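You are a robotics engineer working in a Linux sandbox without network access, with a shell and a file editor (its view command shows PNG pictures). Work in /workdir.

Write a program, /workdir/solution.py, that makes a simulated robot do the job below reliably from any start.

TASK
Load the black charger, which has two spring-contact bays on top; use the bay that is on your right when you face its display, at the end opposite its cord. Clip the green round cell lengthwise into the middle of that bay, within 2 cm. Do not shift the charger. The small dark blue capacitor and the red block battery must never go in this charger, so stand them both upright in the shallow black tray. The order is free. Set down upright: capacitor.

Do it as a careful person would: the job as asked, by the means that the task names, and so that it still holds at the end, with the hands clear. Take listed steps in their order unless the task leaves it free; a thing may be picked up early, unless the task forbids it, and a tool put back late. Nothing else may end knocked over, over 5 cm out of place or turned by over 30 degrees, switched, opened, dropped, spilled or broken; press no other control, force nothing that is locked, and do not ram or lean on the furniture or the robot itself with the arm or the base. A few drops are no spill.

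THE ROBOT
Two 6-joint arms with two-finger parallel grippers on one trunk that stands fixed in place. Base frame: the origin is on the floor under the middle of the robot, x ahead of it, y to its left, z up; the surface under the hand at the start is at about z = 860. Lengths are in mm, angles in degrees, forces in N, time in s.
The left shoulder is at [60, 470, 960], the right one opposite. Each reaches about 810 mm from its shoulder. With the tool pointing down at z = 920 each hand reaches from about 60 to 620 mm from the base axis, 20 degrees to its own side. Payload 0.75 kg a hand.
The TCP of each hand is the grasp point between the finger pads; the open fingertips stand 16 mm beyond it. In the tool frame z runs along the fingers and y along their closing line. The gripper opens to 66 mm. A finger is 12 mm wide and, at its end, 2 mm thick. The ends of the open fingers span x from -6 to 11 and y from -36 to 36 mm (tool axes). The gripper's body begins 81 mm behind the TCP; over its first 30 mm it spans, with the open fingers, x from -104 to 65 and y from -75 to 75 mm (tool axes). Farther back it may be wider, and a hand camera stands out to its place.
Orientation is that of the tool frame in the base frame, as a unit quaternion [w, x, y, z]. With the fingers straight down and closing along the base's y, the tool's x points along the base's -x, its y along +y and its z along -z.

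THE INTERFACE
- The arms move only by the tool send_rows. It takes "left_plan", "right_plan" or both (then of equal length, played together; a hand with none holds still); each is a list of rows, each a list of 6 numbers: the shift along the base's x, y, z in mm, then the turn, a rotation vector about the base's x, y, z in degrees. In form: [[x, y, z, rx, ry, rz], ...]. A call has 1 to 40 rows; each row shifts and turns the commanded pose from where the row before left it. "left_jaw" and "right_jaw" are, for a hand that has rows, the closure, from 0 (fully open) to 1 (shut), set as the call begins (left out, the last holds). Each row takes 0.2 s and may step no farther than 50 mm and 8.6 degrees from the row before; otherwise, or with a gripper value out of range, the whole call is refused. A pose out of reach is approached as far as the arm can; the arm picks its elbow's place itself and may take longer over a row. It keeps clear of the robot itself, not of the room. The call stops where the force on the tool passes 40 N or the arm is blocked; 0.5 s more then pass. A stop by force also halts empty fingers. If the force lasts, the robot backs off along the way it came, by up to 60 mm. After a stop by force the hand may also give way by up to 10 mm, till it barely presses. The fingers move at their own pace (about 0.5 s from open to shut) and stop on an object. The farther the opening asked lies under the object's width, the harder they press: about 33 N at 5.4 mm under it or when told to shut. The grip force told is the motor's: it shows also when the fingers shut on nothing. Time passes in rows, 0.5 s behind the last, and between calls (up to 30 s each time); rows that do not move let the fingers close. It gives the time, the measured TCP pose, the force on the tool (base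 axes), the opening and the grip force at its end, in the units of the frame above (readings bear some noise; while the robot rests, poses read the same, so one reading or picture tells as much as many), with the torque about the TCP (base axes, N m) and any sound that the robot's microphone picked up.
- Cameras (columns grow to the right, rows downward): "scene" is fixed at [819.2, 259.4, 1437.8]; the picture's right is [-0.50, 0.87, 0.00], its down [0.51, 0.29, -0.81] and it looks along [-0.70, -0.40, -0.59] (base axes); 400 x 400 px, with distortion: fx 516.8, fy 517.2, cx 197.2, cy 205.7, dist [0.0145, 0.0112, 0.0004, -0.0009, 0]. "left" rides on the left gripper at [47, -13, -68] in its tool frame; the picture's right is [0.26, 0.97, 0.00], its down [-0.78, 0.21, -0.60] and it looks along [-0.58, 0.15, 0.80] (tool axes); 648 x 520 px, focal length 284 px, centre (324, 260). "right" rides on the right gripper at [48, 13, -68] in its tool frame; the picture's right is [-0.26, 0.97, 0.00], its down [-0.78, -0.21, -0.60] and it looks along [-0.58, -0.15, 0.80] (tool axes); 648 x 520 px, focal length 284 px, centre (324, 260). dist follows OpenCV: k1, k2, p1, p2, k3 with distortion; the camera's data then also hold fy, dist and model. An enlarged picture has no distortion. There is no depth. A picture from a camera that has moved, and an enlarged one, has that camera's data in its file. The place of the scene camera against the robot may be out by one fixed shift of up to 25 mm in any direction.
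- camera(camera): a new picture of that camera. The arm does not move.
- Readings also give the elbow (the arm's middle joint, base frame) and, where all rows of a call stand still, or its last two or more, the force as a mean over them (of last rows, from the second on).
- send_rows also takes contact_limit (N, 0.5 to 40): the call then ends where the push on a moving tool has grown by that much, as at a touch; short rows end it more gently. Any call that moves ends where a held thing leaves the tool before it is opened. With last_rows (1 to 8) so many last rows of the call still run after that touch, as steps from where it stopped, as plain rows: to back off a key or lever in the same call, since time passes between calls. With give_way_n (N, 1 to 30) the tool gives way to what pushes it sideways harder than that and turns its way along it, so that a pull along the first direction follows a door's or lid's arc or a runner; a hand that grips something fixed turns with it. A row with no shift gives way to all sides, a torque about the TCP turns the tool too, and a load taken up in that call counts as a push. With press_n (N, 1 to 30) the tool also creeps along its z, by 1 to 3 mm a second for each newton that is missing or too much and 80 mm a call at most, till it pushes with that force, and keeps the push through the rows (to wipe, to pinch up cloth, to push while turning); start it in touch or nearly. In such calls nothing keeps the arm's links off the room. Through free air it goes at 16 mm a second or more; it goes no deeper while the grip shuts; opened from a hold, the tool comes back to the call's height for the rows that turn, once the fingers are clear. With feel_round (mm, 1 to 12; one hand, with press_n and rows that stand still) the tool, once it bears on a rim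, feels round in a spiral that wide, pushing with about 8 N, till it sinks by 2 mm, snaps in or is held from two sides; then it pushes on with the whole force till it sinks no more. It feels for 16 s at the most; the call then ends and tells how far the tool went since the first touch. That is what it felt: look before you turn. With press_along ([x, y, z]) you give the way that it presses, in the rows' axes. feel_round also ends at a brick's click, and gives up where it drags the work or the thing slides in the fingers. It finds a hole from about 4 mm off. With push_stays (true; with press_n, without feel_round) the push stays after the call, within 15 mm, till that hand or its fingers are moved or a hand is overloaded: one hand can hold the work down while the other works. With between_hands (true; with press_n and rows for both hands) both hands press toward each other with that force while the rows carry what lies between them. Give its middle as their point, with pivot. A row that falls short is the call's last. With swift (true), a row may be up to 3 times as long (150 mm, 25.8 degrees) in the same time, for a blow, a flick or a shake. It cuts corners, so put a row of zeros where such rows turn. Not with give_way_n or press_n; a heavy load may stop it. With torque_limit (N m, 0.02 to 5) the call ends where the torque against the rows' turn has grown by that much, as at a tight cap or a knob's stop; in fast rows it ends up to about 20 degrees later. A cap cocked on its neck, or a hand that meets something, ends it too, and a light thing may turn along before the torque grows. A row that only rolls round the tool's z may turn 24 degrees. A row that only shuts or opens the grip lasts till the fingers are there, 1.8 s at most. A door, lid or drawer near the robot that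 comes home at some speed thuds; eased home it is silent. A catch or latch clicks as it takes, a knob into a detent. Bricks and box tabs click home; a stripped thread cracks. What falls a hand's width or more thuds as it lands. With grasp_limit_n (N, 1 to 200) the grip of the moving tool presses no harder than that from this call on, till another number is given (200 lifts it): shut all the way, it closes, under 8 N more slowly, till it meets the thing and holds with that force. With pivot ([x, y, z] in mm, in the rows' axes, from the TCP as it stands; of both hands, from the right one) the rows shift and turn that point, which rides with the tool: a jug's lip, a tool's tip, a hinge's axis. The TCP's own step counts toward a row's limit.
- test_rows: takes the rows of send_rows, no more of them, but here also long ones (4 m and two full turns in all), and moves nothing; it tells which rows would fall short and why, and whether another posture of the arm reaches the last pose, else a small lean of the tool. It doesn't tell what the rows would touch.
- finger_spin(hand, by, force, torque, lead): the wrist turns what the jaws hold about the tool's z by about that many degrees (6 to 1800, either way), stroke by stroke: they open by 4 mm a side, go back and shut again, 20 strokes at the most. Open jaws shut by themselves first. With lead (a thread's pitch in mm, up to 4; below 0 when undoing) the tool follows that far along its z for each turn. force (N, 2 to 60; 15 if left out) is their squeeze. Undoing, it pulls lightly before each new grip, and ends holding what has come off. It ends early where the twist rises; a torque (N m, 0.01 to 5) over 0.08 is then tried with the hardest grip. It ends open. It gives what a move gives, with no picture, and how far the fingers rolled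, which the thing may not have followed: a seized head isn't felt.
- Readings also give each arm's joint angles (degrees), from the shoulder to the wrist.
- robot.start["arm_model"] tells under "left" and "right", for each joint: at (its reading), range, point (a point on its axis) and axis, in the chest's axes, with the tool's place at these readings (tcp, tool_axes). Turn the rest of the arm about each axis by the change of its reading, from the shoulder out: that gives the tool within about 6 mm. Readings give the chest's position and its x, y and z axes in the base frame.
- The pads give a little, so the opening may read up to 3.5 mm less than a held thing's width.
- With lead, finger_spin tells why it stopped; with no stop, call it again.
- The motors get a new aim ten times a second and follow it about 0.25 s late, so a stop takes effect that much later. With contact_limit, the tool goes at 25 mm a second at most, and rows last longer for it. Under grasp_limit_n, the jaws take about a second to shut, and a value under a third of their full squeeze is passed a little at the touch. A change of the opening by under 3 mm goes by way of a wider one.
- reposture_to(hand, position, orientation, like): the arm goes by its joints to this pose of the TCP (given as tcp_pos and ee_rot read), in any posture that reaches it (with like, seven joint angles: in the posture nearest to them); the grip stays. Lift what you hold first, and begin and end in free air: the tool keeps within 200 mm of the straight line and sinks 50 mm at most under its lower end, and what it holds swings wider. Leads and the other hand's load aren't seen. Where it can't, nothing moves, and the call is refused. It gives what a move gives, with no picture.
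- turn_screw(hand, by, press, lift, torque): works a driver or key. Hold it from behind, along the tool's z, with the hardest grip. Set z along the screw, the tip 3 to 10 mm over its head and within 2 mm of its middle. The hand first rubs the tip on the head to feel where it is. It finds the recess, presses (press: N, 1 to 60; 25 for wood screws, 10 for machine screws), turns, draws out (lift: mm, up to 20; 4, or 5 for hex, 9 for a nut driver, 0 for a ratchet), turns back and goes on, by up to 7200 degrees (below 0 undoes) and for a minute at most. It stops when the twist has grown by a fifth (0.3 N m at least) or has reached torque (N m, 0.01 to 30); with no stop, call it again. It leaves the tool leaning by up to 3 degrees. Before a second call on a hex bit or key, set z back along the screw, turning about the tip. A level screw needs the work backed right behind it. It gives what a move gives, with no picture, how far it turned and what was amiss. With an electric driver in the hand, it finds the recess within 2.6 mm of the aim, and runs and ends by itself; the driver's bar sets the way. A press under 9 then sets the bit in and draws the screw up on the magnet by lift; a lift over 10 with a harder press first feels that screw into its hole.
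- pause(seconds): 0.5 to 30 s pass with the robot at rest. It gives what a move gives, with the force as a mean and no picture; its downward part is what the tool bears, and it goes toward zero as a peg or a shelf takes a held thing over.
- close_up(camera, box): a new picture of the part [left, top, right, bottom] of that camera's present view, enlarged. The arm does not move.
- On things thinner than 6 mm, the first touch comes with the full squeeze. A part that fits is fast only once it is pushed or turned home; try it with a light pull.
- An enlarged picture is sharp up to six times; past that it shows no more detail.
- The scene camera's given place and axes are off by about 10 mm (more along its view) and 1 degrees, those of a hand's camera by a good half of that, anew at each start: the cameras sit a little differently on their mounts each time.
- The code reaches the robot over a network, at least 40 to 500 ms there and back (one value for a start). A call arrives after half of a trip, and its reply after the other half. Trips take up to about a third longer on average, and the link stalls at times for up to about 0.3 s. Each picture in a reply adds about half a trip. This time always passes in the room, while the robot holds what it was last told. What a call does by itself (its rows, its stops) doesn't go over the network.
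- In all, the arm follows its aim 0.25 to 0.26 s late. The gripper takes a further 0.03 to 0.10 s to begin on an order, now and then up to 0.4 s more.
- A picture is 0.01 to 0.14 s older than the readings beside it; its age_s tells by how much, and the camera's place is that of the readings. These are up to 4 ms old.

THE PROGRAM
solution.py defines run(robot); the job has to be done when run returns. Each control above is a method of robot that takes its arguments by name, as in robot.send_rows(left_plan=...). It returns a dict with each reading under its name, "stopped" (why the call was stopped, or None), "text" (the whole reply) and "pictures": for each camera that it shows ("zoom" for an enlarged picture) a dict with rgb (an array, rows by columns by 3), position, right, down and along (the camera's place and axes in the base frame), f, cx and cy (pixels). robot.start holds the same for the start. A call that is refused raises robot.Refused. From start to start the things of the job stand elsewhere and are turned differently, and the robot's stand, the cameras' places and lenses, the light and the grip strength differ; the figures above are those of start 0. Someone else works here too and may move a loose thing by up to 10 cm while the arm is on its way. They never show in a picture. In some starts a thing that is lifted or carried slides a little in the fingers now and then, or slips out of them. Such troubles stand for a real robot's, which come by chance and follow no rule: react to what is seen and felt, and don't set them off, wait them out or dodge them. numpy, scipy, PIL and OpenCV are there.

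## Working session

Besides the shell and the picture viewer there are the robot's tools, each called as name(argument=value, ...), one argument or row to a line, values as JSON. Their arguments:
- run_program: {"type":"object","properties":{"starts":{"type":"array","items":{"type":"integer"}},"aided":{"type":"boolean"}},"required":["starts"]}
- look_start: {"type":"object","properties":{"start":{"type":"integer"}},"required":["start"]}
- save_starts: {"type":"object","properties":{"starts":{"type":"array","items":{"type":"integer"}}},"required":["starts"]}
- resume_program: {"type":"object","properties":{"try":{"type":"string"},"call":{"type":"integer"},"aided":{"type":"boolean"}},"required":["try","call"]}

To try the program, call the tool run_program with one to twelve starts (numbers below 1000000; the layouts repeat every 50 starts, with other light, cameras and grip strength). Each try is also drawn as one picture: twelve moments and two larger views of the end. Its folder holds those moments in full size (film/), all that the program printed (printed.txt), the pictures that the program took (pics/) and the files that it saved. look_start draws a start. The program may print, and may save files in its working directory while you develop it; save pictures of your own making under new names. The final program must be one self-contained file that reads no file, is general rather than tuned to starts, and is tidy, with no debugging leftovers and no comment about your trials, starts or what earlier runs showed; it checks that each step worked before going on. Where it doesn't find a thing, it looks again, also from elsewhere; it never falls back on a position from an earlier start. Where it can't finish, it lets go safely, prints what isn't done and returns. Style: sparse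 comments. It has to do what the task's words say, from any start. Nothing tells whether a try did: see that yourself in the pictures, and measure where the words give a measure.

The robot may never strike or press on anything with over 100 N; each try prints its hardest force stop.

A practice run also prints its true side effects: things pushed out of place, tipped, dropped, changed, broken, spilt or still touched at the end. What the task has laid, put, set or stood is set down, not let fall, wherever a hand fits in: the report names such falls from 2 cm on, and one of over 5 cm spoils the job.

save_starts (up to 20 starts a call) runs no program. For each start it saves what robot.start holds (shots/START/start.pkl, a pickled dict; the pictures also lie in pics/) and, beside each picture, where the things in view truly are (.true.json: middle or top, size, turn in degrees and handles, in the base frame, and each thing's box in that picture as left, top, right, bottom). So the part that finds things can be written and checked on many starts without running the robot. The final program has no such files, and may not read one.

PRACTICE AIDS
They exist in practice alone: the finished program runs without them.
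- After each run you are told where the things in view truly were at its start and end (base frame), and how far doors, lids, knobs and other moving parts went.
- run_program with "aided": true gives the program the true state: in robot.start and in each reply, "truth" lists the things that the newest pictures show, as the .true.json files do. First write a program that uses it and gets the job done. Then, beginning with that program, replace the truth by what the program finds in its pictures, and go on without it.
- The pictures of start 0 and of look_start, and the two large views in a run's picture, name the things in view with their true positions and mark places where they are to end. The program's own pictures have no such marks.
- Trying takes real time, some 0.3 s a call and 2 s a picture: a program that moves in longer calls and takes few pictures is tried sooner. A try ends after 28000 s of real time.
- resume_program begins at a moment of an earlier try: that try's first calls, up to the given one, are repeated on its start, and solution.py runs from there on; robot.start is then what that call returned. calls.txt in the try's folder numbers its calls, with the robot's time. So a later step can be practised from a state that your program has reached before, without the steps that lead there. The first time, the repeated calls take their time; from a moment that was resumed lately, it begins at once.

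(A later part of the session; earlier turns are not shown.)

```bash
cd /workdir && cat src/40_fixtures.py src/50_things.py
```

```text
# ---------------------------------------------------------------- charger and tray

class Fixture:
    """Something that stays level on the bench. Its frame lies in the middle of its top; `place` is x, y and heading."""

    def __init__(self):
        self.place, self.known = np.zeros(3), False
        self.body = box_corners((*-self.half, -self.height), (*self.half, 0))

    def pose_at(self, place):
        return Pose((place[0], place[1], TABLE + self.height), turn(Z * place[2]))

    @property
    def pose(self):
        return self.pose_at(self.place)

    @property
    def box(self):
        return Box(self.pose, self.body[0], self.body[-1])

    def covers(self, point, margin=0.0):
        return self.known and np.all(np.abs(self.pose.inverse()(point)[:2]) < self.half + margin)

    def outline(self, eye):
        """Top or bottom edge of each side. A side seen at a glancing angle mirrors the bench, so its top edge shows."""
        samples = []
        for normal, way in ((X, Y), (-X, Y), (Y, X), (-Y, X)):
            facing = unit(eye - normal * self.top) @ normal
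            for corner, used in ((self.top, facing < 0.4), (self.foot, facing > 0.22)):
                middle = (normal + Z) * corner
                if used:
                    samples += along(middle - way * corner, middle + way * corner, "grey", self.top * Z - 8 * Z, 4.0, self.radius)
        return samples

    def search(self, view, count=3):
        """Places where a grey patch of this size lies on the bench, the likeliest first."""
        grid = level_grid((140, -620), (720, 620), TABLE + self.height / 2, 4)
        evidence = (np.float32(view.mask("grey")) - view.mask("bench")) * (view.hidden == 0)
        evidence = view.sample(evidence, view.project(grid), 0)
        patch = level_grid((-128, -128), (129, 129), 0, 4)
        scores = []
        for yaw in range(0, 180, 10):
            outside = (np.abs(patch @ turn(Z * yaw))[..., :2] - self.half).max(axis=-1)
            core, rim = outside < -2, (outside > 10) & (outside < 32)
            scores.append(cv2.filter2D(evidence, -1, np.float32(core / core.sum() - rim / rim.sum())))
        best, yaws, poses = np.max(scores, axis=0), 10 * np.argmax(scores, axis=0), []
        while len(poses) < count and best.max() > 0.7:
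            index = np.unravel_index(best.argmax(), best.shape)
            poses.append(self.pose_at((*grid[index][:2], yaws[index])))
            best[np.linalg.norm(grid - grid[index], axis=-1) < 70] = 0
        return poses

    def fit(self, view, guess, slack):
        """`slack` is the doubt that the arm's errors leave in a pose seen there."""
        spread = np.minimum([14, 14, 14, 4, 4, 6], 1.5 * slack + [14, 14, 1, 0.4, 0.4, 6])
        rough = fit_edges(view, guess, self.rough_edges, spread, [14, 8, 5, 3])
        return fit_edges(view, rough.pose, self.edges, 2 * spread, [2.5, 1.5, 1, 0.6])


class Tray(Fixture):
    name, half, height, floor = "tray", np.array([75.0, 55.0]), 22.0, TABLE + 3.8
    top, foot, radius = np.array([74.5, 54.5, -0.5]), np.array([74.0, 54.0, -20.0]), 10.0
    least_share, least_count, blur = 0.6, 45, np.array([1.2] * 3 + [0.8] * 3)

    def edges(self, eye):
        return self.outline(eye)

    rough_edges = edges

    def walls(self):
        ends = [Box(self.pose, (x - 2, -55, -22), (x + 2, 55, 0)) for x in (-73, 73)]
        return ends + [Box(self.pose, (-75, y - 2, -22), (75, y + 2, 0)) for y in (-53, 53)]

    def guesses(self, view, guess):
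        flipped = self.known and guess.R[:, 0] @ self.pose.R[:, 0] < 0
        return [guess @ Pose(R=turn(Z * 180 * flipped))]


class Charger(Fixture):
    """The display faces its -y; the cord and the two plus marks are at its +y, so the right bay lies at +x."""

    name, half, height, floor = "charger", np.array([42.0, 48.0]), 42.5, TABLE + 42.5
    top, foot, radius = np.array([41.8, 47.7, -0.3]), np.array([41.4, 47.6, -38.0]), 4.0
    marks = np.array([[-17.5, 34.36, 0], [17.5, 34.36, 0]])
    least_share, least_count, blur = 0.65, 55, np.array([0.4] * 3 + [0.2] * 3)

    @property
    def seated(self):
        """Pose of a cell clipped into the right bay, plus to plus."""
        return self.pose @ Pose((17.5, 0, 0.5), turn(-X * 90))

    def mark_edges(self):
        samples = []
        for mark, quarter in itertools.product(self.marks, range(4)):
            stroke, side = turn(Z * 90 * quarter)[:, :2].T
            for flank in (mark - 0.79 * side, mark + 0.79 * side):
                samples += along(flank + 1.1 * stroke, flank + 2.7 * stroke, "light", mark + 2 * stroke, 0.8, 0)
            samples.append((mark + 3.09 * stroke, side, "light", mark))
        return samples

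    def rough_edges(self, eye):
        return self.outline(eye) + self.mark_edges()[::2]

    def edges(self, eye):
        samples = self.outline(eye) + self.mark_edges()
        for x, outward in ((-26.24, -1), (-8.7, 1), (8.7, -1), (26.24, 1)):
            if (eye[0] - x) * outward < -0.12 * eye[2]:
                samples += along((x, -23, -0.2), (x, 23, -0.2), "light", np.array([x + 9 * outward, 0, 0]), 4.0)
        return samples

    def guesses(self, view, guess):
        """Poses in which two white marks of the right size and spacing lie on a grey box."""
        size = int(1.6 * view.scale(guess.p)) * 2 + 3
        light = view.channel("light")
        ground = cv2.morphologyEx(light, cv2.MORPH_OPEN, np.ones((size, size), np.uint8))
        white = (light - ground > 0.3) & (light > 1.45 * ground) & (light > 0.7) & (np.abs(view.channel("red")) < 0.7)
        _, _, stats, centres = cv2.connectedComponentsWithStats(np.uint8(white & (view.hidden == 0)))
        grey = np.where(view.hidden, np.nan, view.mask("grey"))

        def greyness(points):
            return np.nanmean(np.r_[0, view.sample(grey, view.project(points)[None])[0]])

        marks, hits = [], []
        for (_, _, width, height, area), centre in zip(stats[1:], centres[1:] + 0.5):
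            point = view.on_level(centre, guess.p[2])
            scale = view.scale(point)
            if 3 < max(width, height) / scale < 11 and 3 < area / scale ** 2 < 40 and greyness(point + ring(6, 0)) > 0.75:
                marks.append(point)
        top = level_grid((-36, -42), (37, 43), 0, 12).reshape(-1, 3)
        for a, b in itertools.permutations(marks[:40], 2):
            if 30 < np.linalg.norm(b - a) < 40:
                middle = (a + b) / 2
                pose = Pose(middle, turn(Z * heading(b - a))) @ Pose(-self.marks.mean(axis=0))
                if greyness(pose(top)) > 0.8:
                    body, grown = (view.fill(np.zeros_like(view.hidden), pose(self.body), m * view.scale(middle)) for m in (0, 8))
                    hits.append((np.nanmean(grey[body > 0]) - np.nanmean(np.r_[1, grey[grown > body]]), pose))
        poses = [pose for _, pose in sorted(hits, key=lambda hit: -hit[0])]
        if not self.known:
            return poses[:4]
        return [pose for pose in poses if pose.R[:, 1] @ self.pose.R[:, 1] > 0.5][:3] + [Pose(guess.p, self.pose.R)]


# ---------------------------------------------------------------- the three loose things

LYING = turn(Y * 90)
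STRADDLE = 8.0


class Thing:
    """Its z runs from its foot to its silver end. `paint` is its coloured body, `silver` are points on its bare metal."""

    def __init__(self):
        self.pose, self.relays = None, 0

    @property
    def upright(self):
        return self.pose.R[2, 2] > 0.95

    def bottom(self, pose):
        return pose(self.paint)[:, 2].min()

    @property
    def body(self):
        return box_corners(self.low, self.high)

    def edges(self, eye):
        return outline(self.paint, eye, self.channel, 1.5)

    def blobs(self, view):
        """Pixels of each patch of its colour that has about its size, the best match first."""
        mask = np.uint8(view.mask(self.colour) & (view.hidden == 0))
        gap = int(1.5 * view.scale(view.on_level(view.size / 2, TABLE))) * 2 + 1
        count, labels, stats, centres = cv2.connectedComponentsWithStats(cv2.dilate(mask, np.ones((gap, gap), np.uint8)))
        found = []
        for label in np.argsort(-stats[1:, 4])[:60] + 1:
            pixels = np.float32(np.argwhere((labels == label) & (mask > 0))[:, ::-1] + 0.5)
            point = view.on_level(centres[label], TABLE + 10)
            share = cv2.contourArea(cv2.convexHull(pixels)) / view.scale(point) ** 2 / self.area
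            if len(pixels) > 8 and 0.12 < share < 4 and 130 < point[0] < 600 and abs(point[1]) < 600:
                found.append((abs(np.log(share)), pixels))
        return [pixels for _, pixels in sorted(found, key=lambda blob: blob[0])]

    def shine(self, view, pose):
        """Share of its bare metal that shows as such, less the share that shows in its colour; 0 where none is in sight."""
        points, normals = pose(self.silver[:, :3]), self.silver[:, 3:] @ pose.R.T
        points = points[(np.sum(unit(view.pose.p - points) * normals, axis=1) > 0.2) & view.sees(points)]
        if len(points) < 2:
            return 0.0
        red, green, blue = np.log(np.maximum(view.sample(view.rgb, view.project(points)[None], 1)[0], 0.01)).T
        return 2 * np.mean((np.abs(red - green) < 0.16) & (np.abs(green - blue - 0.04) < 0.14) & (green > -0.55)) - 0.7

    def match(self, view, pixels, floors, slack):
        """The resting pose that best explains a patch of its colour, or None."""
        shown = cv2.fillConvexPoly(np.zeros_like(view.hidden), cv2.convexHull(np.int32(pixels)), 1)
        clear = view.hidden[::3, ::3] == 0
        shown = (shown[::3, ::3] > 0) & clear
        middle = 3 * np.argwhere(shown).mean(axis=0)[::-1]

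        def drawn(pose):
            return (view.fill(np.zeros_like(view.hidden), pose(self.paint))[::3, ::3] > 0) & clear

        def overlap(pose):
            body = drawn(pose)
            return np.sum(body & shown) / np.sum(body | shown)

        guesses = []
        for floor, (rest, yaws) in itertools.product(floors, self.rests):
            for yaw in yaws:
                rotation = turn(Z * yaw) @ rest
                level = floor - self.bottom(Pose(R=rotation))
                pose = Pose(view.on_level(middle, level), rotation)
                body = drawn(pose)
                if body.any():
                    pose = pose.moved(pose.p - view.on_level(3 * np.argwhere(body).mean(axis=0)[::-1], level))
                    guesses.append((overlap(pose) + 0.1 * self.shine(view, pose), pose))
        results = []
        for _, guess in sorted(guesses, key=lambda guess: -guess[0])[:5]:
            fit = fit_edges(view, guess, self.edges, slack * [0, 0, 1, 1, 1, 0] + [5, 5, 1, 0.3, 0.3, 15], [4, 2.5, 1.5, 1])
            if fit.share > 0.6 and fit.count > 12 and overlap(fit.pose) > 0.5:
                results.append((overlap(fit.pose) + fit.share + 0.2 * self.shine(view, fit.pose), fit.pose))
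        return max(results, key=lambda result: result[0], default=(0, None))[1]


class Grasp:
    """The tip's pose in a thing's frame: swung from end-on by `swing`, and `depth` past the point `level` on its axis."""

    def __init__(self, swing, level, depth, width, spare, spin=0, cost=0.0):
        rotation = turn(Z * spin) @ turn(Y * swing) @ DOWN
        self.pose, self.width = Pose(Z * level + rotation[:, 2] * depth, rotation), width
        self.opening, self.cost = width + spare, cost + 1.5 * (spare < 12)


def side_on(swings, reach):
    """Swing, level and depth of grasps on a lying thing, with the lowest corner of the tips `reach` below its axis."""
    return [(side * swing, 0, (reach - 5 * abs(np.cos(np.radians(swing)))) / np.sin(np.radians(swing)))
            for swing in swings for side in (1, -1)]


def straddle(swing):
    """The tip's pose in the cell's frame with the corners of both fingers on its back, near its minus end."""
    rotation = turn(Y * swing) @ DOWN
    corner = min((5 * side * rotation[:, 0] for side in (1, -1)), key=lambda corner: corner[0] * swing)
    return Pose((5.75 * np.sign(swing), 0, -16) - corner * (abs(swing) != 90), rotation)


def around(radius, heights):
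    """Points on a cylinder with their normals."""
    return np.vstack([np.c_[ring(radius, z, 16), ring(1, 0, 16)] for z in heights])


def on_top(points):
    return np.c_[points, np.tile(Z, (len(points), 1))]


class Cell(Thing):
    name, colour, channel, area = "cell", "green", "green", 550
    paint = np.vstack([ring(6.6, -25.1), ring(7, -24.6), ring(7, 14.5)])
    low, high = np.array([-7, -7, -25]), np.array([7, 7, 25])
    silver = around(7, (17, 21))
    rests = [(LYING, range(0, 360, 15))]
    turns = [turn(Z * spin) for spin in range(0, 360, 5)]
    grasps = [Grasp(*hold, 14, spare, cost=cost) for reach, cost in ((4.5, 0), (3, 0.8))
              for hold in side_on(range(60, 121, 10), reach) for spare in (16, 8)]
    presses = [straddle(side * swing) for swing in range(50, 131, 10) for side in (1, -1)]

    def edges(self, eye):
        band = ring(7, 14.5)
        seam = [sample for a, b in zip(band, np.roll(band, 1, axis=0)) if unit((a + b) * [1, 1, 0]) @ unit(eye - a) > 0.3
                for sample in along(a, b, "green", (a + b) / 2 - Z, 1.0, 0)]
        return [sample for sample in super().edges(eye) if sample[0][2] < 14] + seam


class Capacitor(Thing):
    name, colour, channel, area = "capacitor", "blue", "grey", 330
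    paint, disc = np.vstack([ring(7.8, -12.3), ring(7.8, 11.6), ring(7.05, 12.3)]), ring(6.2, 12.2)
    low, high = np.array([-7.7, -7.7, -12.3]), np.array([7.7, 7.7, 18.7])
    silver = on_top(ring(4, 12.2, 12))
    rests = [(np.eye(3), [0]), (LYING, range(0, 360, 15))]
    turns, stances = [turn(Z * spin) for spin in range(0, 360, 10)], [np.eye(3)]
    holds = [(swing, 2, 5) for swing in range(-30, 31, 15)] + [(swing, 3, 2) for swing in (-50, -45, -40, 40, 45, 50)]
    grasps = [Grasp(*hold, 15, spare) for hold in holds + side_on((70, 90, 110), 4.5) for spare in (20, 9)]

    def edges(self, eye):
        rim = outline(self.disc, eye, "light", 1.5) if unit(eye - 12 * Z)[2] > 0.3 else []
        return super().edges(eye) + rim


class Battery(Thing):
    name, colour, channel, area = "battery", "red", "red", 1000
    paint = np.vstack([rounded_rectangle(12.85, 8.7, 2.9, z) for z in (-22, 22)])
    low, high = np.array([-13, -9, -22]), np.array([13, 9, 26])
    silver = np.vstack([part + [x, 0, 0, 0, 0, 0] for x in (-6.4, 6.4) for part in (around(2.5, [24.2]), on_top(ring(1.5, 25.5, 6)))])
    rests = [(np.eye(3), range(0, 180, 15)), (LYING, range(0, 360, 15)), (LYING @ turn(Z * 90), range(0, 360, 15))]
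    turns, stances = [np.eye(3), turn(Z * 180)], [turn(Z * yaw) for yaw in range(0, 180, 15)]
    holds = [(swing, 6, 6) for swing in range(-30, 31, 15)] + [(swing, 4, 3) for swing in (-50, -45, -40, 40, 45, 50)]
    grasps = [Grasp(*hold, width, spare, spin) for hold in holds + side_on((70, 90, 110), 6)
              for width, spin in ((17.5, 0), (26, 90)) for spare in (20, 9)]
```

```bash
cd /workdir && cat src/60_room.py src/70_plan.py
```

```text
# ---------------------------------------------------------------- looking and calibrating

CRUISE = TABLE + 100


def finger_edges(opening):
    samples = []
    for side in (1, -1):
        near, ridge, far, _, _, ridge_top, far_top, _ = finger(opening, side, 32)
        inside = (ridge_top + far_top) / 2
        samples += along(near, far, "dark", inside, 1.0, 1.5)
        samples += along(ridge, ridge_top, "dark", inside, 2) + along(far, far_top, "dark", inside, 2)
    return samples


class Clutter:
    """How high anything may stand at each place: what no picture has shown to be air over the bare bench."""

    corner, step, levels = np.array([140, -580]), 4, np.array([3, 9, 16, 24, 32, 40, 48])

    def __init__(self):
        self.points = np.stack([level_grid(self.corner, (640, 580), TABLE + z, self.step) for z in self.levels])
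        self.empty = np.zeros(self.points.shape[:3], bool)

    def carve(self, view):
        bare = cv2.morphologyEx(np.uint8(view.mask("bench")), cv2.MORPH_CLOSE, np.ones((3, 3), np.uint8)) * (view.hidden == 0)
        bare = cv2.erode(bare, cv2.getStructuringElement(cv2.MORPH_ELLIPSE, (13, 13)))
        self.empty |= view.sample(bare, view.project(np.vstack(self.points)), 0).reshape(self.empty.shape) > 0.5

    def heights(self, boxes):
        """The map, without the places that known boxes account for."""
        heights = (~self.empty * (self.levels[:, None, None] + 4.0)).max(axis=0)
        for box in boxes:
            heights[box.distance(self.points[0] * [1, 1, 0] + Z * (box.top - 1)) < 8] = 0
        return heights

    def read(self, heights, points):
        cells = np.clip(np.int32((points[..., :2] - self.corner) / self.step + 0.5), 0, np.array(heights.shape[::-1]) - 1)
        return heights[cells[..., 1], cells[..., 0]]


class Room:
    """The cameras, and one Kalman filter for the arms' joint errors and the places of charger and tray."""

    def __init__(self, robot):
        self.robot = robot
        self.arms = [Arm(robot, name) for name in HANDS]
        self.charger, self.tray = Charger(), Tray()
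        self.state = np.zeros(30)
        self.doubt = np.diag(np.square([1.3, 1.3, 1.3, 3, 3, 3, 1.5, 1.5, 1.5, 0.5, 0.5, 0.5] * 2 + [200] * 6))
        for arm, first in zip(self.arms, (0, 12)):
            arm.slot = slice(first, first + 12)
            arm.errors = self.state[arm.slot]
        for fixture, first in ((self.charger, 24), (self.tray, 27)):
            fixture.slot = slice(first, first + 3)
            fixture.place = self.state[fixture.slot]
        self.table = {name: table_colour(picture["rgb"]) for name, picture in robot.start["pictures"].items()}
        self.things = [Battery(), Capacitor(), Cell()]
        self.clutter, self.uncarved, self.busy = Clutter(), [], None

    def look(self, arm=None, box=None, at_load=False):
        """A picture from a hand's camera, or from the scene camera."""
        name = arm.name if arm else "scene"
        if box is None:
            picture = self.robot.camera(camera=name)["pictures"][name]
        else:
            picture = self.robot.close_up(camera=name, box=box)["pictures"]["zoom"]
        if self.table[name] is None:
            self.table[name] = table_colour(picture["rgb"])
        table = 170 * TABLE_TINT if self.table[name] is None else self.table[name]
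        view = View(picture, arm.tip @ arm.mount if arm else camera_pose(picture), table)
        view.arm = arm
        if arm:
            view.q = arm.q
            for side, part in itertools.product((1, -1), (finger, knuckle)):
                view.hide(arm.tip(part(arm.opening, side)), view.f / 110)
            if arm.load and not at_load:
                view.hide(arm.tip(arm.held(arm.load.body)), view.f / 50)
            self.uncarved += [view] * (box is None)
        return view

    def zoom(self, view, points, margin, at_load=False):
        """An enlarged picture of the points, from the camera of a view that is still current."""
        pixels = view.project(points)
        low, high = pixels.min(axis=0), pixels.max(axis=0)
        share = np.clip(((high - low + 2 * margin * view.scale(points.mean(axis=0))) / view.size).max(), 1 / 6, 1)
        half = share * view.size / 2
        middle = np.clip((low + high) / 2, half, view.size - half)
        return self.look(view.arm, [int(round(v)) for v in np.r_[middle - half, middle + half]], at_load)

    def nearest_arm(self, point):
        return min(self.arms, key=lambda arm: np.linalg.norm(point - arm.shoulder) - 40 * (arm is self.busy))

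    def travel(self, arm, goal):
        """Takes a hand to a pose by way of the free air, once the other is out of the way. An empty hand opens."""
        if self.busy not in (None, arm):
            self.park(self.busy)
        self.busy = arm
        tip, goals = arm.tip, []
        if np.linalg.norm((goal.p - tip.p)[:2]) > 15 or np.linalg.norm(tip.step_to(goal)[3:]) > 15:
            goals = [arm.above(pose, CRUISE - pose.p[2]) for pose in (tip, goal) if pose.p[2] < CRUISE - 15]
        arm.move(*[pose for pose in goals if arm.solve(pose) is not None], goal, **({} if arm.load else arm.jaw(FULL_OPENING)))

    def park(self, arm):
        self.travel(arm, Pose((250, 380 * arm.sign, CRUISE + 70), DOWN))
        self.busy = None

    def vantage(self, arm, point, yaw, distance=200.0):
        """A tip pose from which the hand's camera sees the point just beyond the fingertips."""
        hinge = unit(np.cross(point - arm.shoulder, Z))
        for lean, change in itertools.product((0, 10, 20, 30, 40, 50), (0, 20)):
            rotation = turn(hinge * lean) @ turn(Z * (yaw + change)) @ DOWN
            pose = Pose(point - rotation @ (arm.mount.p + distance * unit([-0.26, 0.09 * arm.sign, 0.96])), rotation)
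            pose.p[2] = max(pose.p[2], CRUISE - 10)
            if arm.stretch(pose.p, rotation[:, 2]) < LONGEST_STRETCH - 15 and arm.solve(pose) is not None:
                return pose
        return None

    def align_camera(self, arm):
        """Finds the camera's true place on the hand from the outline of the fingers."""
        for y, yaw in ((400, 0), (330, -50), (200, 40), (120, -90)):
            self.travel(arm, Pose((240, y * arm.sign, CRUISE), turn(Z * yaw * arm.sign) @ DOWN))
            fingers, doubt, shares = Pose(), np.diag(np.square([8, 8, 8, 0.7, 0.7, 0.7])), []
            for opening, reaches in ((FULL_OPENING, [16, 10, 5, 2, 1]), (24, [3, 2, 1, 0.6])):
                if opening < FULL_OPENING:
                    arm.grip(opening, rows=3)
                view, edges = self.look(arm), finger_edges(arm.opening)
                self.uncarved.pop()
                view.pose, view.hidden[:] = arm.mount, 0
                fit = fit_edges(view, fingers, lambda eye: edges, doubt, reaches)
                fingers, doubt = fit.pose, np.linalg.inv(np.linalg.inv(doubt) + fit.information)
                shares.append(fit.share)
            if min(shares) > 0.75:
                arm.mount = fingers.inverse() @ arm.mount
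                return
        raise Trouble(f"the {arm.name} camera doesn't show its fingers clearly")

    def slack(self, arm, point):
        """The doubt (mm, degrees) that an arm's unknown errors leave in the pose of something seen at a point."""
        if arm is None:
            return np.array([20, 20, 15, 1.5, 1.5, 1.5])
        seen = arm.tip.inverse() @ Pose(point)
        slopes = np.array([Pose(point).step_to(arm.tip_at(arm.q, arm.errors + d) @ seen) for d in 0.1 * np.eye(12)]).T / 0.1
        return np.sqrt(np.diag(slopes @ self.doubt[arm.slot, arm.slot] @ slopes.T))

    def learn(self, fixture, view, fit):
        """Takes a sighting into the filter; tells whether it agreed with a level thing on the bench.

        Only a full view may give the fixture a new place."""
        arm, seen = view.arm, view.pose.inverse() @ fit.pose
        weight = fit.information @ np.linalg.inv(np.eye(6) + np.diag(fixture.blur ** 2) @ fit.information)

        def miss(state):
            return fixture.pose_at(state[fixture.slot]).step_to(arm.tip_at(view.q, state[arm.slot]) @ arm.mount @ seen)

        for moved in [False] * fixture.known + [True] * (fit.count > fixture.least_count):
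            start, doubt = self.state.copy(), self.doubt.copy()
            if moved:
                start[fixture.slot] = *fit.pose.p[:2], heading(fit.pose.R[:, 0])
                doubt[fixture.slot], doubt[:, fixture.slot] = 0, 0
                doubt[fixture.slot, fixture.slot] = 200 ** 2 * np.eye(3)
            state, prior = start.copy(), np.linalg.inv(doubt)
            for _ in range(4):
                error = miss(state)
                slopes = np.array([miss(state + d) - error for d in 0.01 * np.eye(30)]).T / 0.01
                information = prior + slopes.T @ weight @ slopes
                state -= np.linalg.solve(information, slopes.T @ weight @ error + prior @ (state - start))
            self.surprise = miss(state) @ weight @ miss(state) + (state - start) @ prior @ (state - start)
            if self.surprise < 40:
                self.state[:], self.doubt, fixture.known = state, np.linalg.inv(information), True
                return True
        return False

    def sight(self, arm, fixture, expected):
        """Measures a fixture from where the hand is; tells whether it was seen near the expected point."""
        view = self.look(arm)
        spots = [fixture.pose] * fixture.known + [p for p in fixture.search(view) if np.linalg.norm(p.p - expected) < 140]
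        for spot in spots[:3]:
            close = self.zoom(view, spot(fixture.body), 22)
            fits = [fixture.fit(close, guess, self.slack(arm, spot.p)) for guess in fixture.guesses(close, spot)]
            for fit in sorted(fits, key=lambda fit: -fit.count):
                if fit.share > fixture.least_share and fit.count > fixture.least_count / 2 and self.learn(fixture, close, fit):
                    return True
        return False

    def view_fixture(self, arm, fixture, point, yaw, distance=200.0):
        pose = self.vantage(arm, point, yaw * arm.sign, distance)
        if pose is None:
            return False
        self.travel(arm, pose)
        return self.sight(arm, fixture, point)

    def find_fixture(self, arm, fixture):
        hints = [fixture.pose] * fixture.known + fixture.search(self.look())
        sweep = [fixture.pose_at((x, y * arm.sign, 0)) for y in (0, 150, 300, -150) for x in (440, 300)]
        for hint in hints + sweep:
            if any(self.view_fixture(arm, fixture, hint.p, yaw, 230) for yaw in ((0, -60) if hint in hints else (0,))):
                return
        raise Trouble(f"the {fixture.name} wasn't found")

    def calibrate(self):
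        left, right = self.arms
        self.busy = right
        for arm, near, far in ((left, self.charger, self.tray), (right, self.tray, self.charger)):
            self.align_camera(arm)
            self.find_fixture(arm, near)
            for yaw, distance in ((65, 210), (-90, 185)):
                self.view_fixture(arm, near, near.pose.p, yaw, distance)
            hints = [far.pose] if far.known else far.search(self.look(), 1)
            for hint in hints:
                self.view_fixture(arm, far, hint.p, -60, 280)

    def heights(self):
        """The clutter map, brought up to date."""
        while self.uncarved:
            view = self.uncarved.pop()
            view.pose = view.arm.tip_at(view.q) @ view.arm.mount
            self.clutter.carve(view)
        known = [Box(thing.pose, thing.low, thing.high) for thing in self.things if thing.pose is not None]
        return self.clutter.heights(known + [self.charger.box, self.tray.box])

    def floors(self, view, pixel):
        """Heights of the surfaces that something seen at a pixel may rest on."""
        on_deck = self.charger.covers(view.on_level(pixel, self.charger.floor + 7), 8)
        in_tray = self.tray.covers(view.on_level(pixel, self.tray.floor + 12), 5)
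        return [self.tray.floor if in_tray else TABLE] + [self.charger.floor, self.charger.floor - 5] * bool(on_deck)

    def spot(self, arm, thing, view=None):
        """Looks for a thing from where a camera is, and notes its pose if it shows."""
        view = view or self.look(arm)
        patches = [(view.on_level(pixels.mean(axis=0), TABLE + 12), pixels) for pixels in thing.blobs(view)]
        if thing.pose is not None:
            patches.sort(key=lambda patch: np.linalg.norm(patch[0] - thing.pose.p) > 140)
        for point, pixels in patches[:3]:
            close = self.zoom(view, view.on_level(pixels, TABLE + 12), 20)
            blobs = sorted(thing.blobs(close), key=lambda blob: np.linalg.norm(blob - close.project(point), axis=1).mean())
            for blob in blobs[:1]:
                floors = self.floors(close, blob.mean(axis=0))
                askew = np.array([0, 0, 3, 8, 8, 0]) * (self.charger.floor in floors)
                pose = thing.match(close, blob, floors, self.slack(arm, point) + askew)
                if pose is not None:
                    thing.pose = pose
                    return True
        return False

    def search(self, thing):
        """Looks for a thing: from where the cameras are, from over its last place, then all over the bench."""
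        if any(self.spot(arm, thing) for arm in [self.busy] * (self.busy is not None) + [None]):
            return
        points = [np.array([x, y, TABLE]) for y in (60, 220, -100, 380, -260, -420) for x in (290, 450)]
        if thing.pose is not None:
            points = [thing.pose.p] + sorted(points, key=lambda point: np.linalg.norm(point - thing.pose.p))
        for yaw, point in itertools.product((0, -80), points):
            arm = self.nearest_arm(point)
            pose = self.vantage(arm, point, yaw * arm.sign, 230)
            if pose is not None:
                self.travel(arm, pose)
                if self.spot(arm, thing):
                    return
        thing.pose = None
        raise Trouble(f"the {thing.name} wasn't found")


# ---------------------------------------------------------------- planning

def hand_points(arm, opening):
    """Points on the fingers, and points on the rest of the hand, in the tip frame."""
    fingers = [(x, side * (opening / 2 + y), -h) for side in (1, -1) for h in (0, 5, 11, 18, 26, 34, 42, 50)
               for x in np.linspace(-5 - 0.353 * h, 5 + 0.194 * h, 3) for y in (0.1 * h, 2 + 0.457 * h)]
    knuckles = [(x, side * (opening / 2 + y), z) for side in (1, -1) for y in (30, 62) for x, z in ((-20, -55), (2, -48), (20, -62))]
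    body = level_grid((-107, -75), (62, 76), -98, 1)[::30, ::28].reshape(-1, 3)
    camera = arm.mount(level_grid((-22, -22), (23, 23), 0, 22).reshape(-1, 3))
    return np.array(fingers), np.vstack([knuckles, body, camera])


class Site:
    """Poses that a thing may take on one surface, in each of its symmetric turns, with a cost for choosing each."""

    def __init__(self, kind, floor, thing, choices):
        self.kind, self.floor = kind, floor
        self.positions = np.array([pose.p for pose, _ in choices for _ in thing.turns])
        self.rotations = np.array([pose.R @ spin for pose, _ in choices for spin in thing.turns])
        self.costs = np.repeat([float(cost) for _, cost in choices], len(thing.turns))


class Planner:
    """Chooses hand, grasp and route for one thing, among the obstacles known at this moment."""

    def __init__(self, room, thing):
        self.room, self.thing, self.heights = room, thing, room.heights()
        self.others = [Box(t.pose, t.low, t.high) for t in room.things if t is not thing and t.pose is not None]
        self.boxes = self.others + room.tray.walls() + [room.charger.box]

    def clearance(self, points, floor=TABLE):
        gaps = [box.distance(points).min(axis=-1) for box in self.boxes if box.top > floor + 1]
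        return np.min(gaps + [np.full(len(points), 99)], axis=0)

    def in_clutter(self, points, margin=0.0):
        heights = self.room.clutter.read(self.heights, points)
        return (heights > 0) & (points[..., 2] < TABLE + heights + margin)

    def rate(self, arm, site, hold, opening):
        """Tip positions and rotations for a hold on each of a site's poses, with their costs."""
        positions, rotations = site.positions + site.rotations @ hold.p, site.rotations @ hold.R
        stretch, lean = arm.stretch(positions, rotations[:, :, 2]), np.degrees(np.arccos(np.clip(-rotations[:, 2, 2], -1, 1)))
        cost = site.costs + (np.maximum(stretch - 545, 0) / 22) ** 2 + (lean / 25) ** 2
        cost += (rotations[:, 2, 1] / 0.2) ** 2 * (site.kind == "bay")
        cost[(stretch > LONGEST_STRETCH) | (stretch < 270) | (lean > 53)] = np.inf
        left = np.isfinite(cost)
        if left.any():
            fingers, rest = (positions[left, None] + part @ rotations[left].transpose(0, 2, 1) for part in hand_points(arm, opening))
            gap = np.minimum(self.clearance(fingers, site.floor), self.clearance(rest, site.floor) - 4)
            air = np.minimum(fingers[..., 2].min(axis=1), rest[..., 2].min(axis=1) - 5) - site.floor
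            crowding = (np.maximum(12 - gap, 0) / 5) ** 2 + 0.12 * self.in_clutter(np.hstack([fingers, rest])).sum(axis=1)
            cost[left] += np.where((gap < 2) | (air < -0.6), np.inf, crowding + 0.3 * np.maximum(2 - air, 0))
        swing = np.degrees(np.arccos(np.clip(rotations[:, :, 0] @ arm.tip.R[:, 0], -1, 1)))
        return positions, rotations, cost + np.minimum(swing / 60, 0.25 + swing / 500)

    def best(self, arm, site, hold, opening):
        """The cheapest tip pose that the joints allow, with its cost."""
        positions, rotations, costs = self.rate(arm, site, hold, opening)
        for index in np.argsort(costs)[:6]:
            pose = Pose(positions[index], rotations[index])
            q = arm.solve(pose) if np.isfinite(costs[index]) else None
            if q is not None and abs(q[5]) < 155 and 12 < q[4] < 116:
                return pose, costs[index]
        return None, np.inf

    def here(self):
        pose, room = self.thing.pose, self.room
        floors = [f.floor for f in (room.tray, room.charger) if f.covers(pose.p) and pose.p[2] > f.floor - 3]
        return Site("here", min(max(floors + [TABLE]), self.thing.bottom(pose) + 6 * bool(floors)), self.thing, [(pose, 0)])

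    def resting(self, point, rotation, floor):
        return Pose((point[0], point[1], floor - self.thing.bottom(Pose(R=rotation))), rotation)

    def goal(self):
        charger, tray = self.room.charger, self.room.tray
        if isinstance(self.thing, Cell):
            choices = [(charger.seated.moved(Z * rise), cost) for rise, cost in ((8.5, 0), (11, 1.5))]
            return Site("bay", charger.floor + 2, self.thing, choices)
        choices = []
        for x, y in itertools.product((-46, -32, 0, 32, 46), (-18, 0, 18)):
            point = tray.pose((x, y, 0))
            gap = min([box.distance(point) for box in self.others] + [99])
            cost = abs(y) / 15 + abs(abs(x) - 32) / 16 + max(60 - gap, 0) / 10 if gap > 28 else np.inf
            choices += [(self.resting(point, rotation, tray.floor), cost) for rotation in self.thing.stances]
        return Site("tray", tray.floor, self.thing, sorted(choices, key=lambda choice: choice[1])[:4 * len(self.thing.stances)])

    def bench(self):
        """Places on the bare bench, best where both hands reach."""
        grid = self.room.clutter.points[0]
        free = cv2.distanceTransform(np.uint8(self.heights == 0), cv2.DIST_L2, 5) * self.room.clutter.step
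        free = np.min([free] + [box.distance(grid) for box in self.boxes + [self.room.tray.box]], axis=0)
        reach = np.max([np.linalg.norm((grid - arm.shoulder)[..., :2], axis=-1) for arm in self.room.arms], axis=0)
        cost = (np.maximum(75 - free, 0) / 22) ** 2 + (np.maximum(reach - 520, 0) / 30) ** 2
        cost[free < 30] = np.inf
        if isinstance(self.thing, Cell):
            rotations = [turn(Z * yaw) @ self.room.charger.seated.R for yaw in range(-60, 61, 15)]
        else:
            rotations = self.thing.stances + [turn(Z * yaw) @ self.thing.pose.R for yaw in range(0, 360, 30) if not self.thing.upright]
        choices = []
        for _ in range(4):
            best = np.unravel_index(cost.argmin(), cost.shape)
            choices += [(self.resting(grid[best], rotation, TABLE), cost[best] / 2) for rotation in rotations]
            cost[np.linalg.norm(grid - grid[best], axis=-1) < 45] = np.inf
        return Site("bench", TABLE, self.thing, choices)

    def plan(self):
        """Hand, grasp, tip pose and the site to go to: the goal, or a place on the bench from which a hand gets it there."""
        thing, here, goal = self.thing, self.here(), self.goal()
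        ways = list(itertools.product(self.room.arms, thing.grasps))
        takes = {(arm, grasp): self.best(arm, here, grasp.pose, grasp.opening) for arm, grasp in ways}
        finish = {(arm, grasp): self.best(arm, goal, grasp.pose, grasp.width + 5)[1] + grasp.cost for arm, grasp in ways}
        options = [(takes[way][1] + finish[way], way, goal) for way in ways]
        detour = 4 + 3 * thing.relays
        if min(option[0] for option in options) > detour + 1:
            relay, turns = self.bench(), len(thing.turns)
            onward = np.min([self.rate(arm, relay, grasp.pose, grasp.opening)[2] + finish[arm, grasp] for arm, grasp in ways], axis=0)
            relay.costs = np.repeat(onward.reshape(-1, turns).min(axis=1), turns)
            for arm, grasp in ways:
                cost = takes[arm, grasp][1] + grasp.cost + detour
                if cost + relay.costs.min() < min(option[0] for option in options):
                    options.append((cost + self.best(arm, relay, grasp.pose, grasp.width + 5)[1], (arm, grasp), relay))
        self.cost, way, site = min(options, key=lambda option: option[0])
        if not np.isfinite(self.cost):
            raise Trouble(f"no hand has a safe way to move the {thing.name}")
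        return *way, takes[way][0], site

    def plan_press(self):
        """Hand and tip pose that push the cell onto its seat."""
        seat = Site("bay", self.room.charger.floor, self.thing, [(self.room.charger.seated, 0)])
        options = [(arm, *self.best(arm, seat, hold, STRADDLE)) for arm in self.room.arms for hold in self.thing.presses]
        arm, tip, _ = min(options, key=lambda option: option[2] - (option[0] is self.room.busy))
        if tip is None:
            raise Trouble("no hand can press the cell home")
        return arm, tip

    def route(self, arm, held, goal):
        """The raised ends and the sideways bend of a carry: no higher than needed, and only the cell over the charger."""
        start, charger = arm.tip, self.room.charger
        load = held(np.vstack([self.thing.body, self.thing.paint[::3]]))
        points = np.vstack([load, *hand_points(arm, arm.opening)])
        shares, aside, options = np.linspace(0, 1, 24), unit(np.cross(goal.p - start.p, Z)), []
        turned = np.array([points @ (turn(start.step_to(goal)[3:] * t) @ start.R).T for t in shares])
        for bend, height in itertools.product((0, -40, 40, -80, 80, -120, 120), (18, 28, 38, 48, 58, 70, 85)):
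            ends = [arm.above(pose, max(TABLE + height - pose(load)[:, 2].min(), 12 * (pose is goal))) for pose in (start, goal)]
            track = np.linspace(ends[0].p, ends[1].p, len(shares)) + np.outer(4 * shares * (1 - shares), aside * bend)
            swept = track[:, None] + turned
            cost = height / 25 + abs(bend) / 60 + (np.maximum(14 - self.clearance(swept), 0).max() / 3) ** 2
            cost += 1.5 * self.in_clutter(swept, 10).any(axis=1).sum() ** 0.5
            cost += 50 * (arm.stretch(track[12], unit(start.R[:, 2] + goal.R[:, 2])) > LONGEST_STRETCH)
            if not isinstance(self.thing, Cell):
                cost += (np.maximum(50 - charger.box.distance(track[3:] * [1, 1, 0] + Z * TABLE), 0).max() / 12) ** 2
            options.append((cost, *ends, aside * bend))
        return min(options, key=lambda option: option[0])[1:]
```

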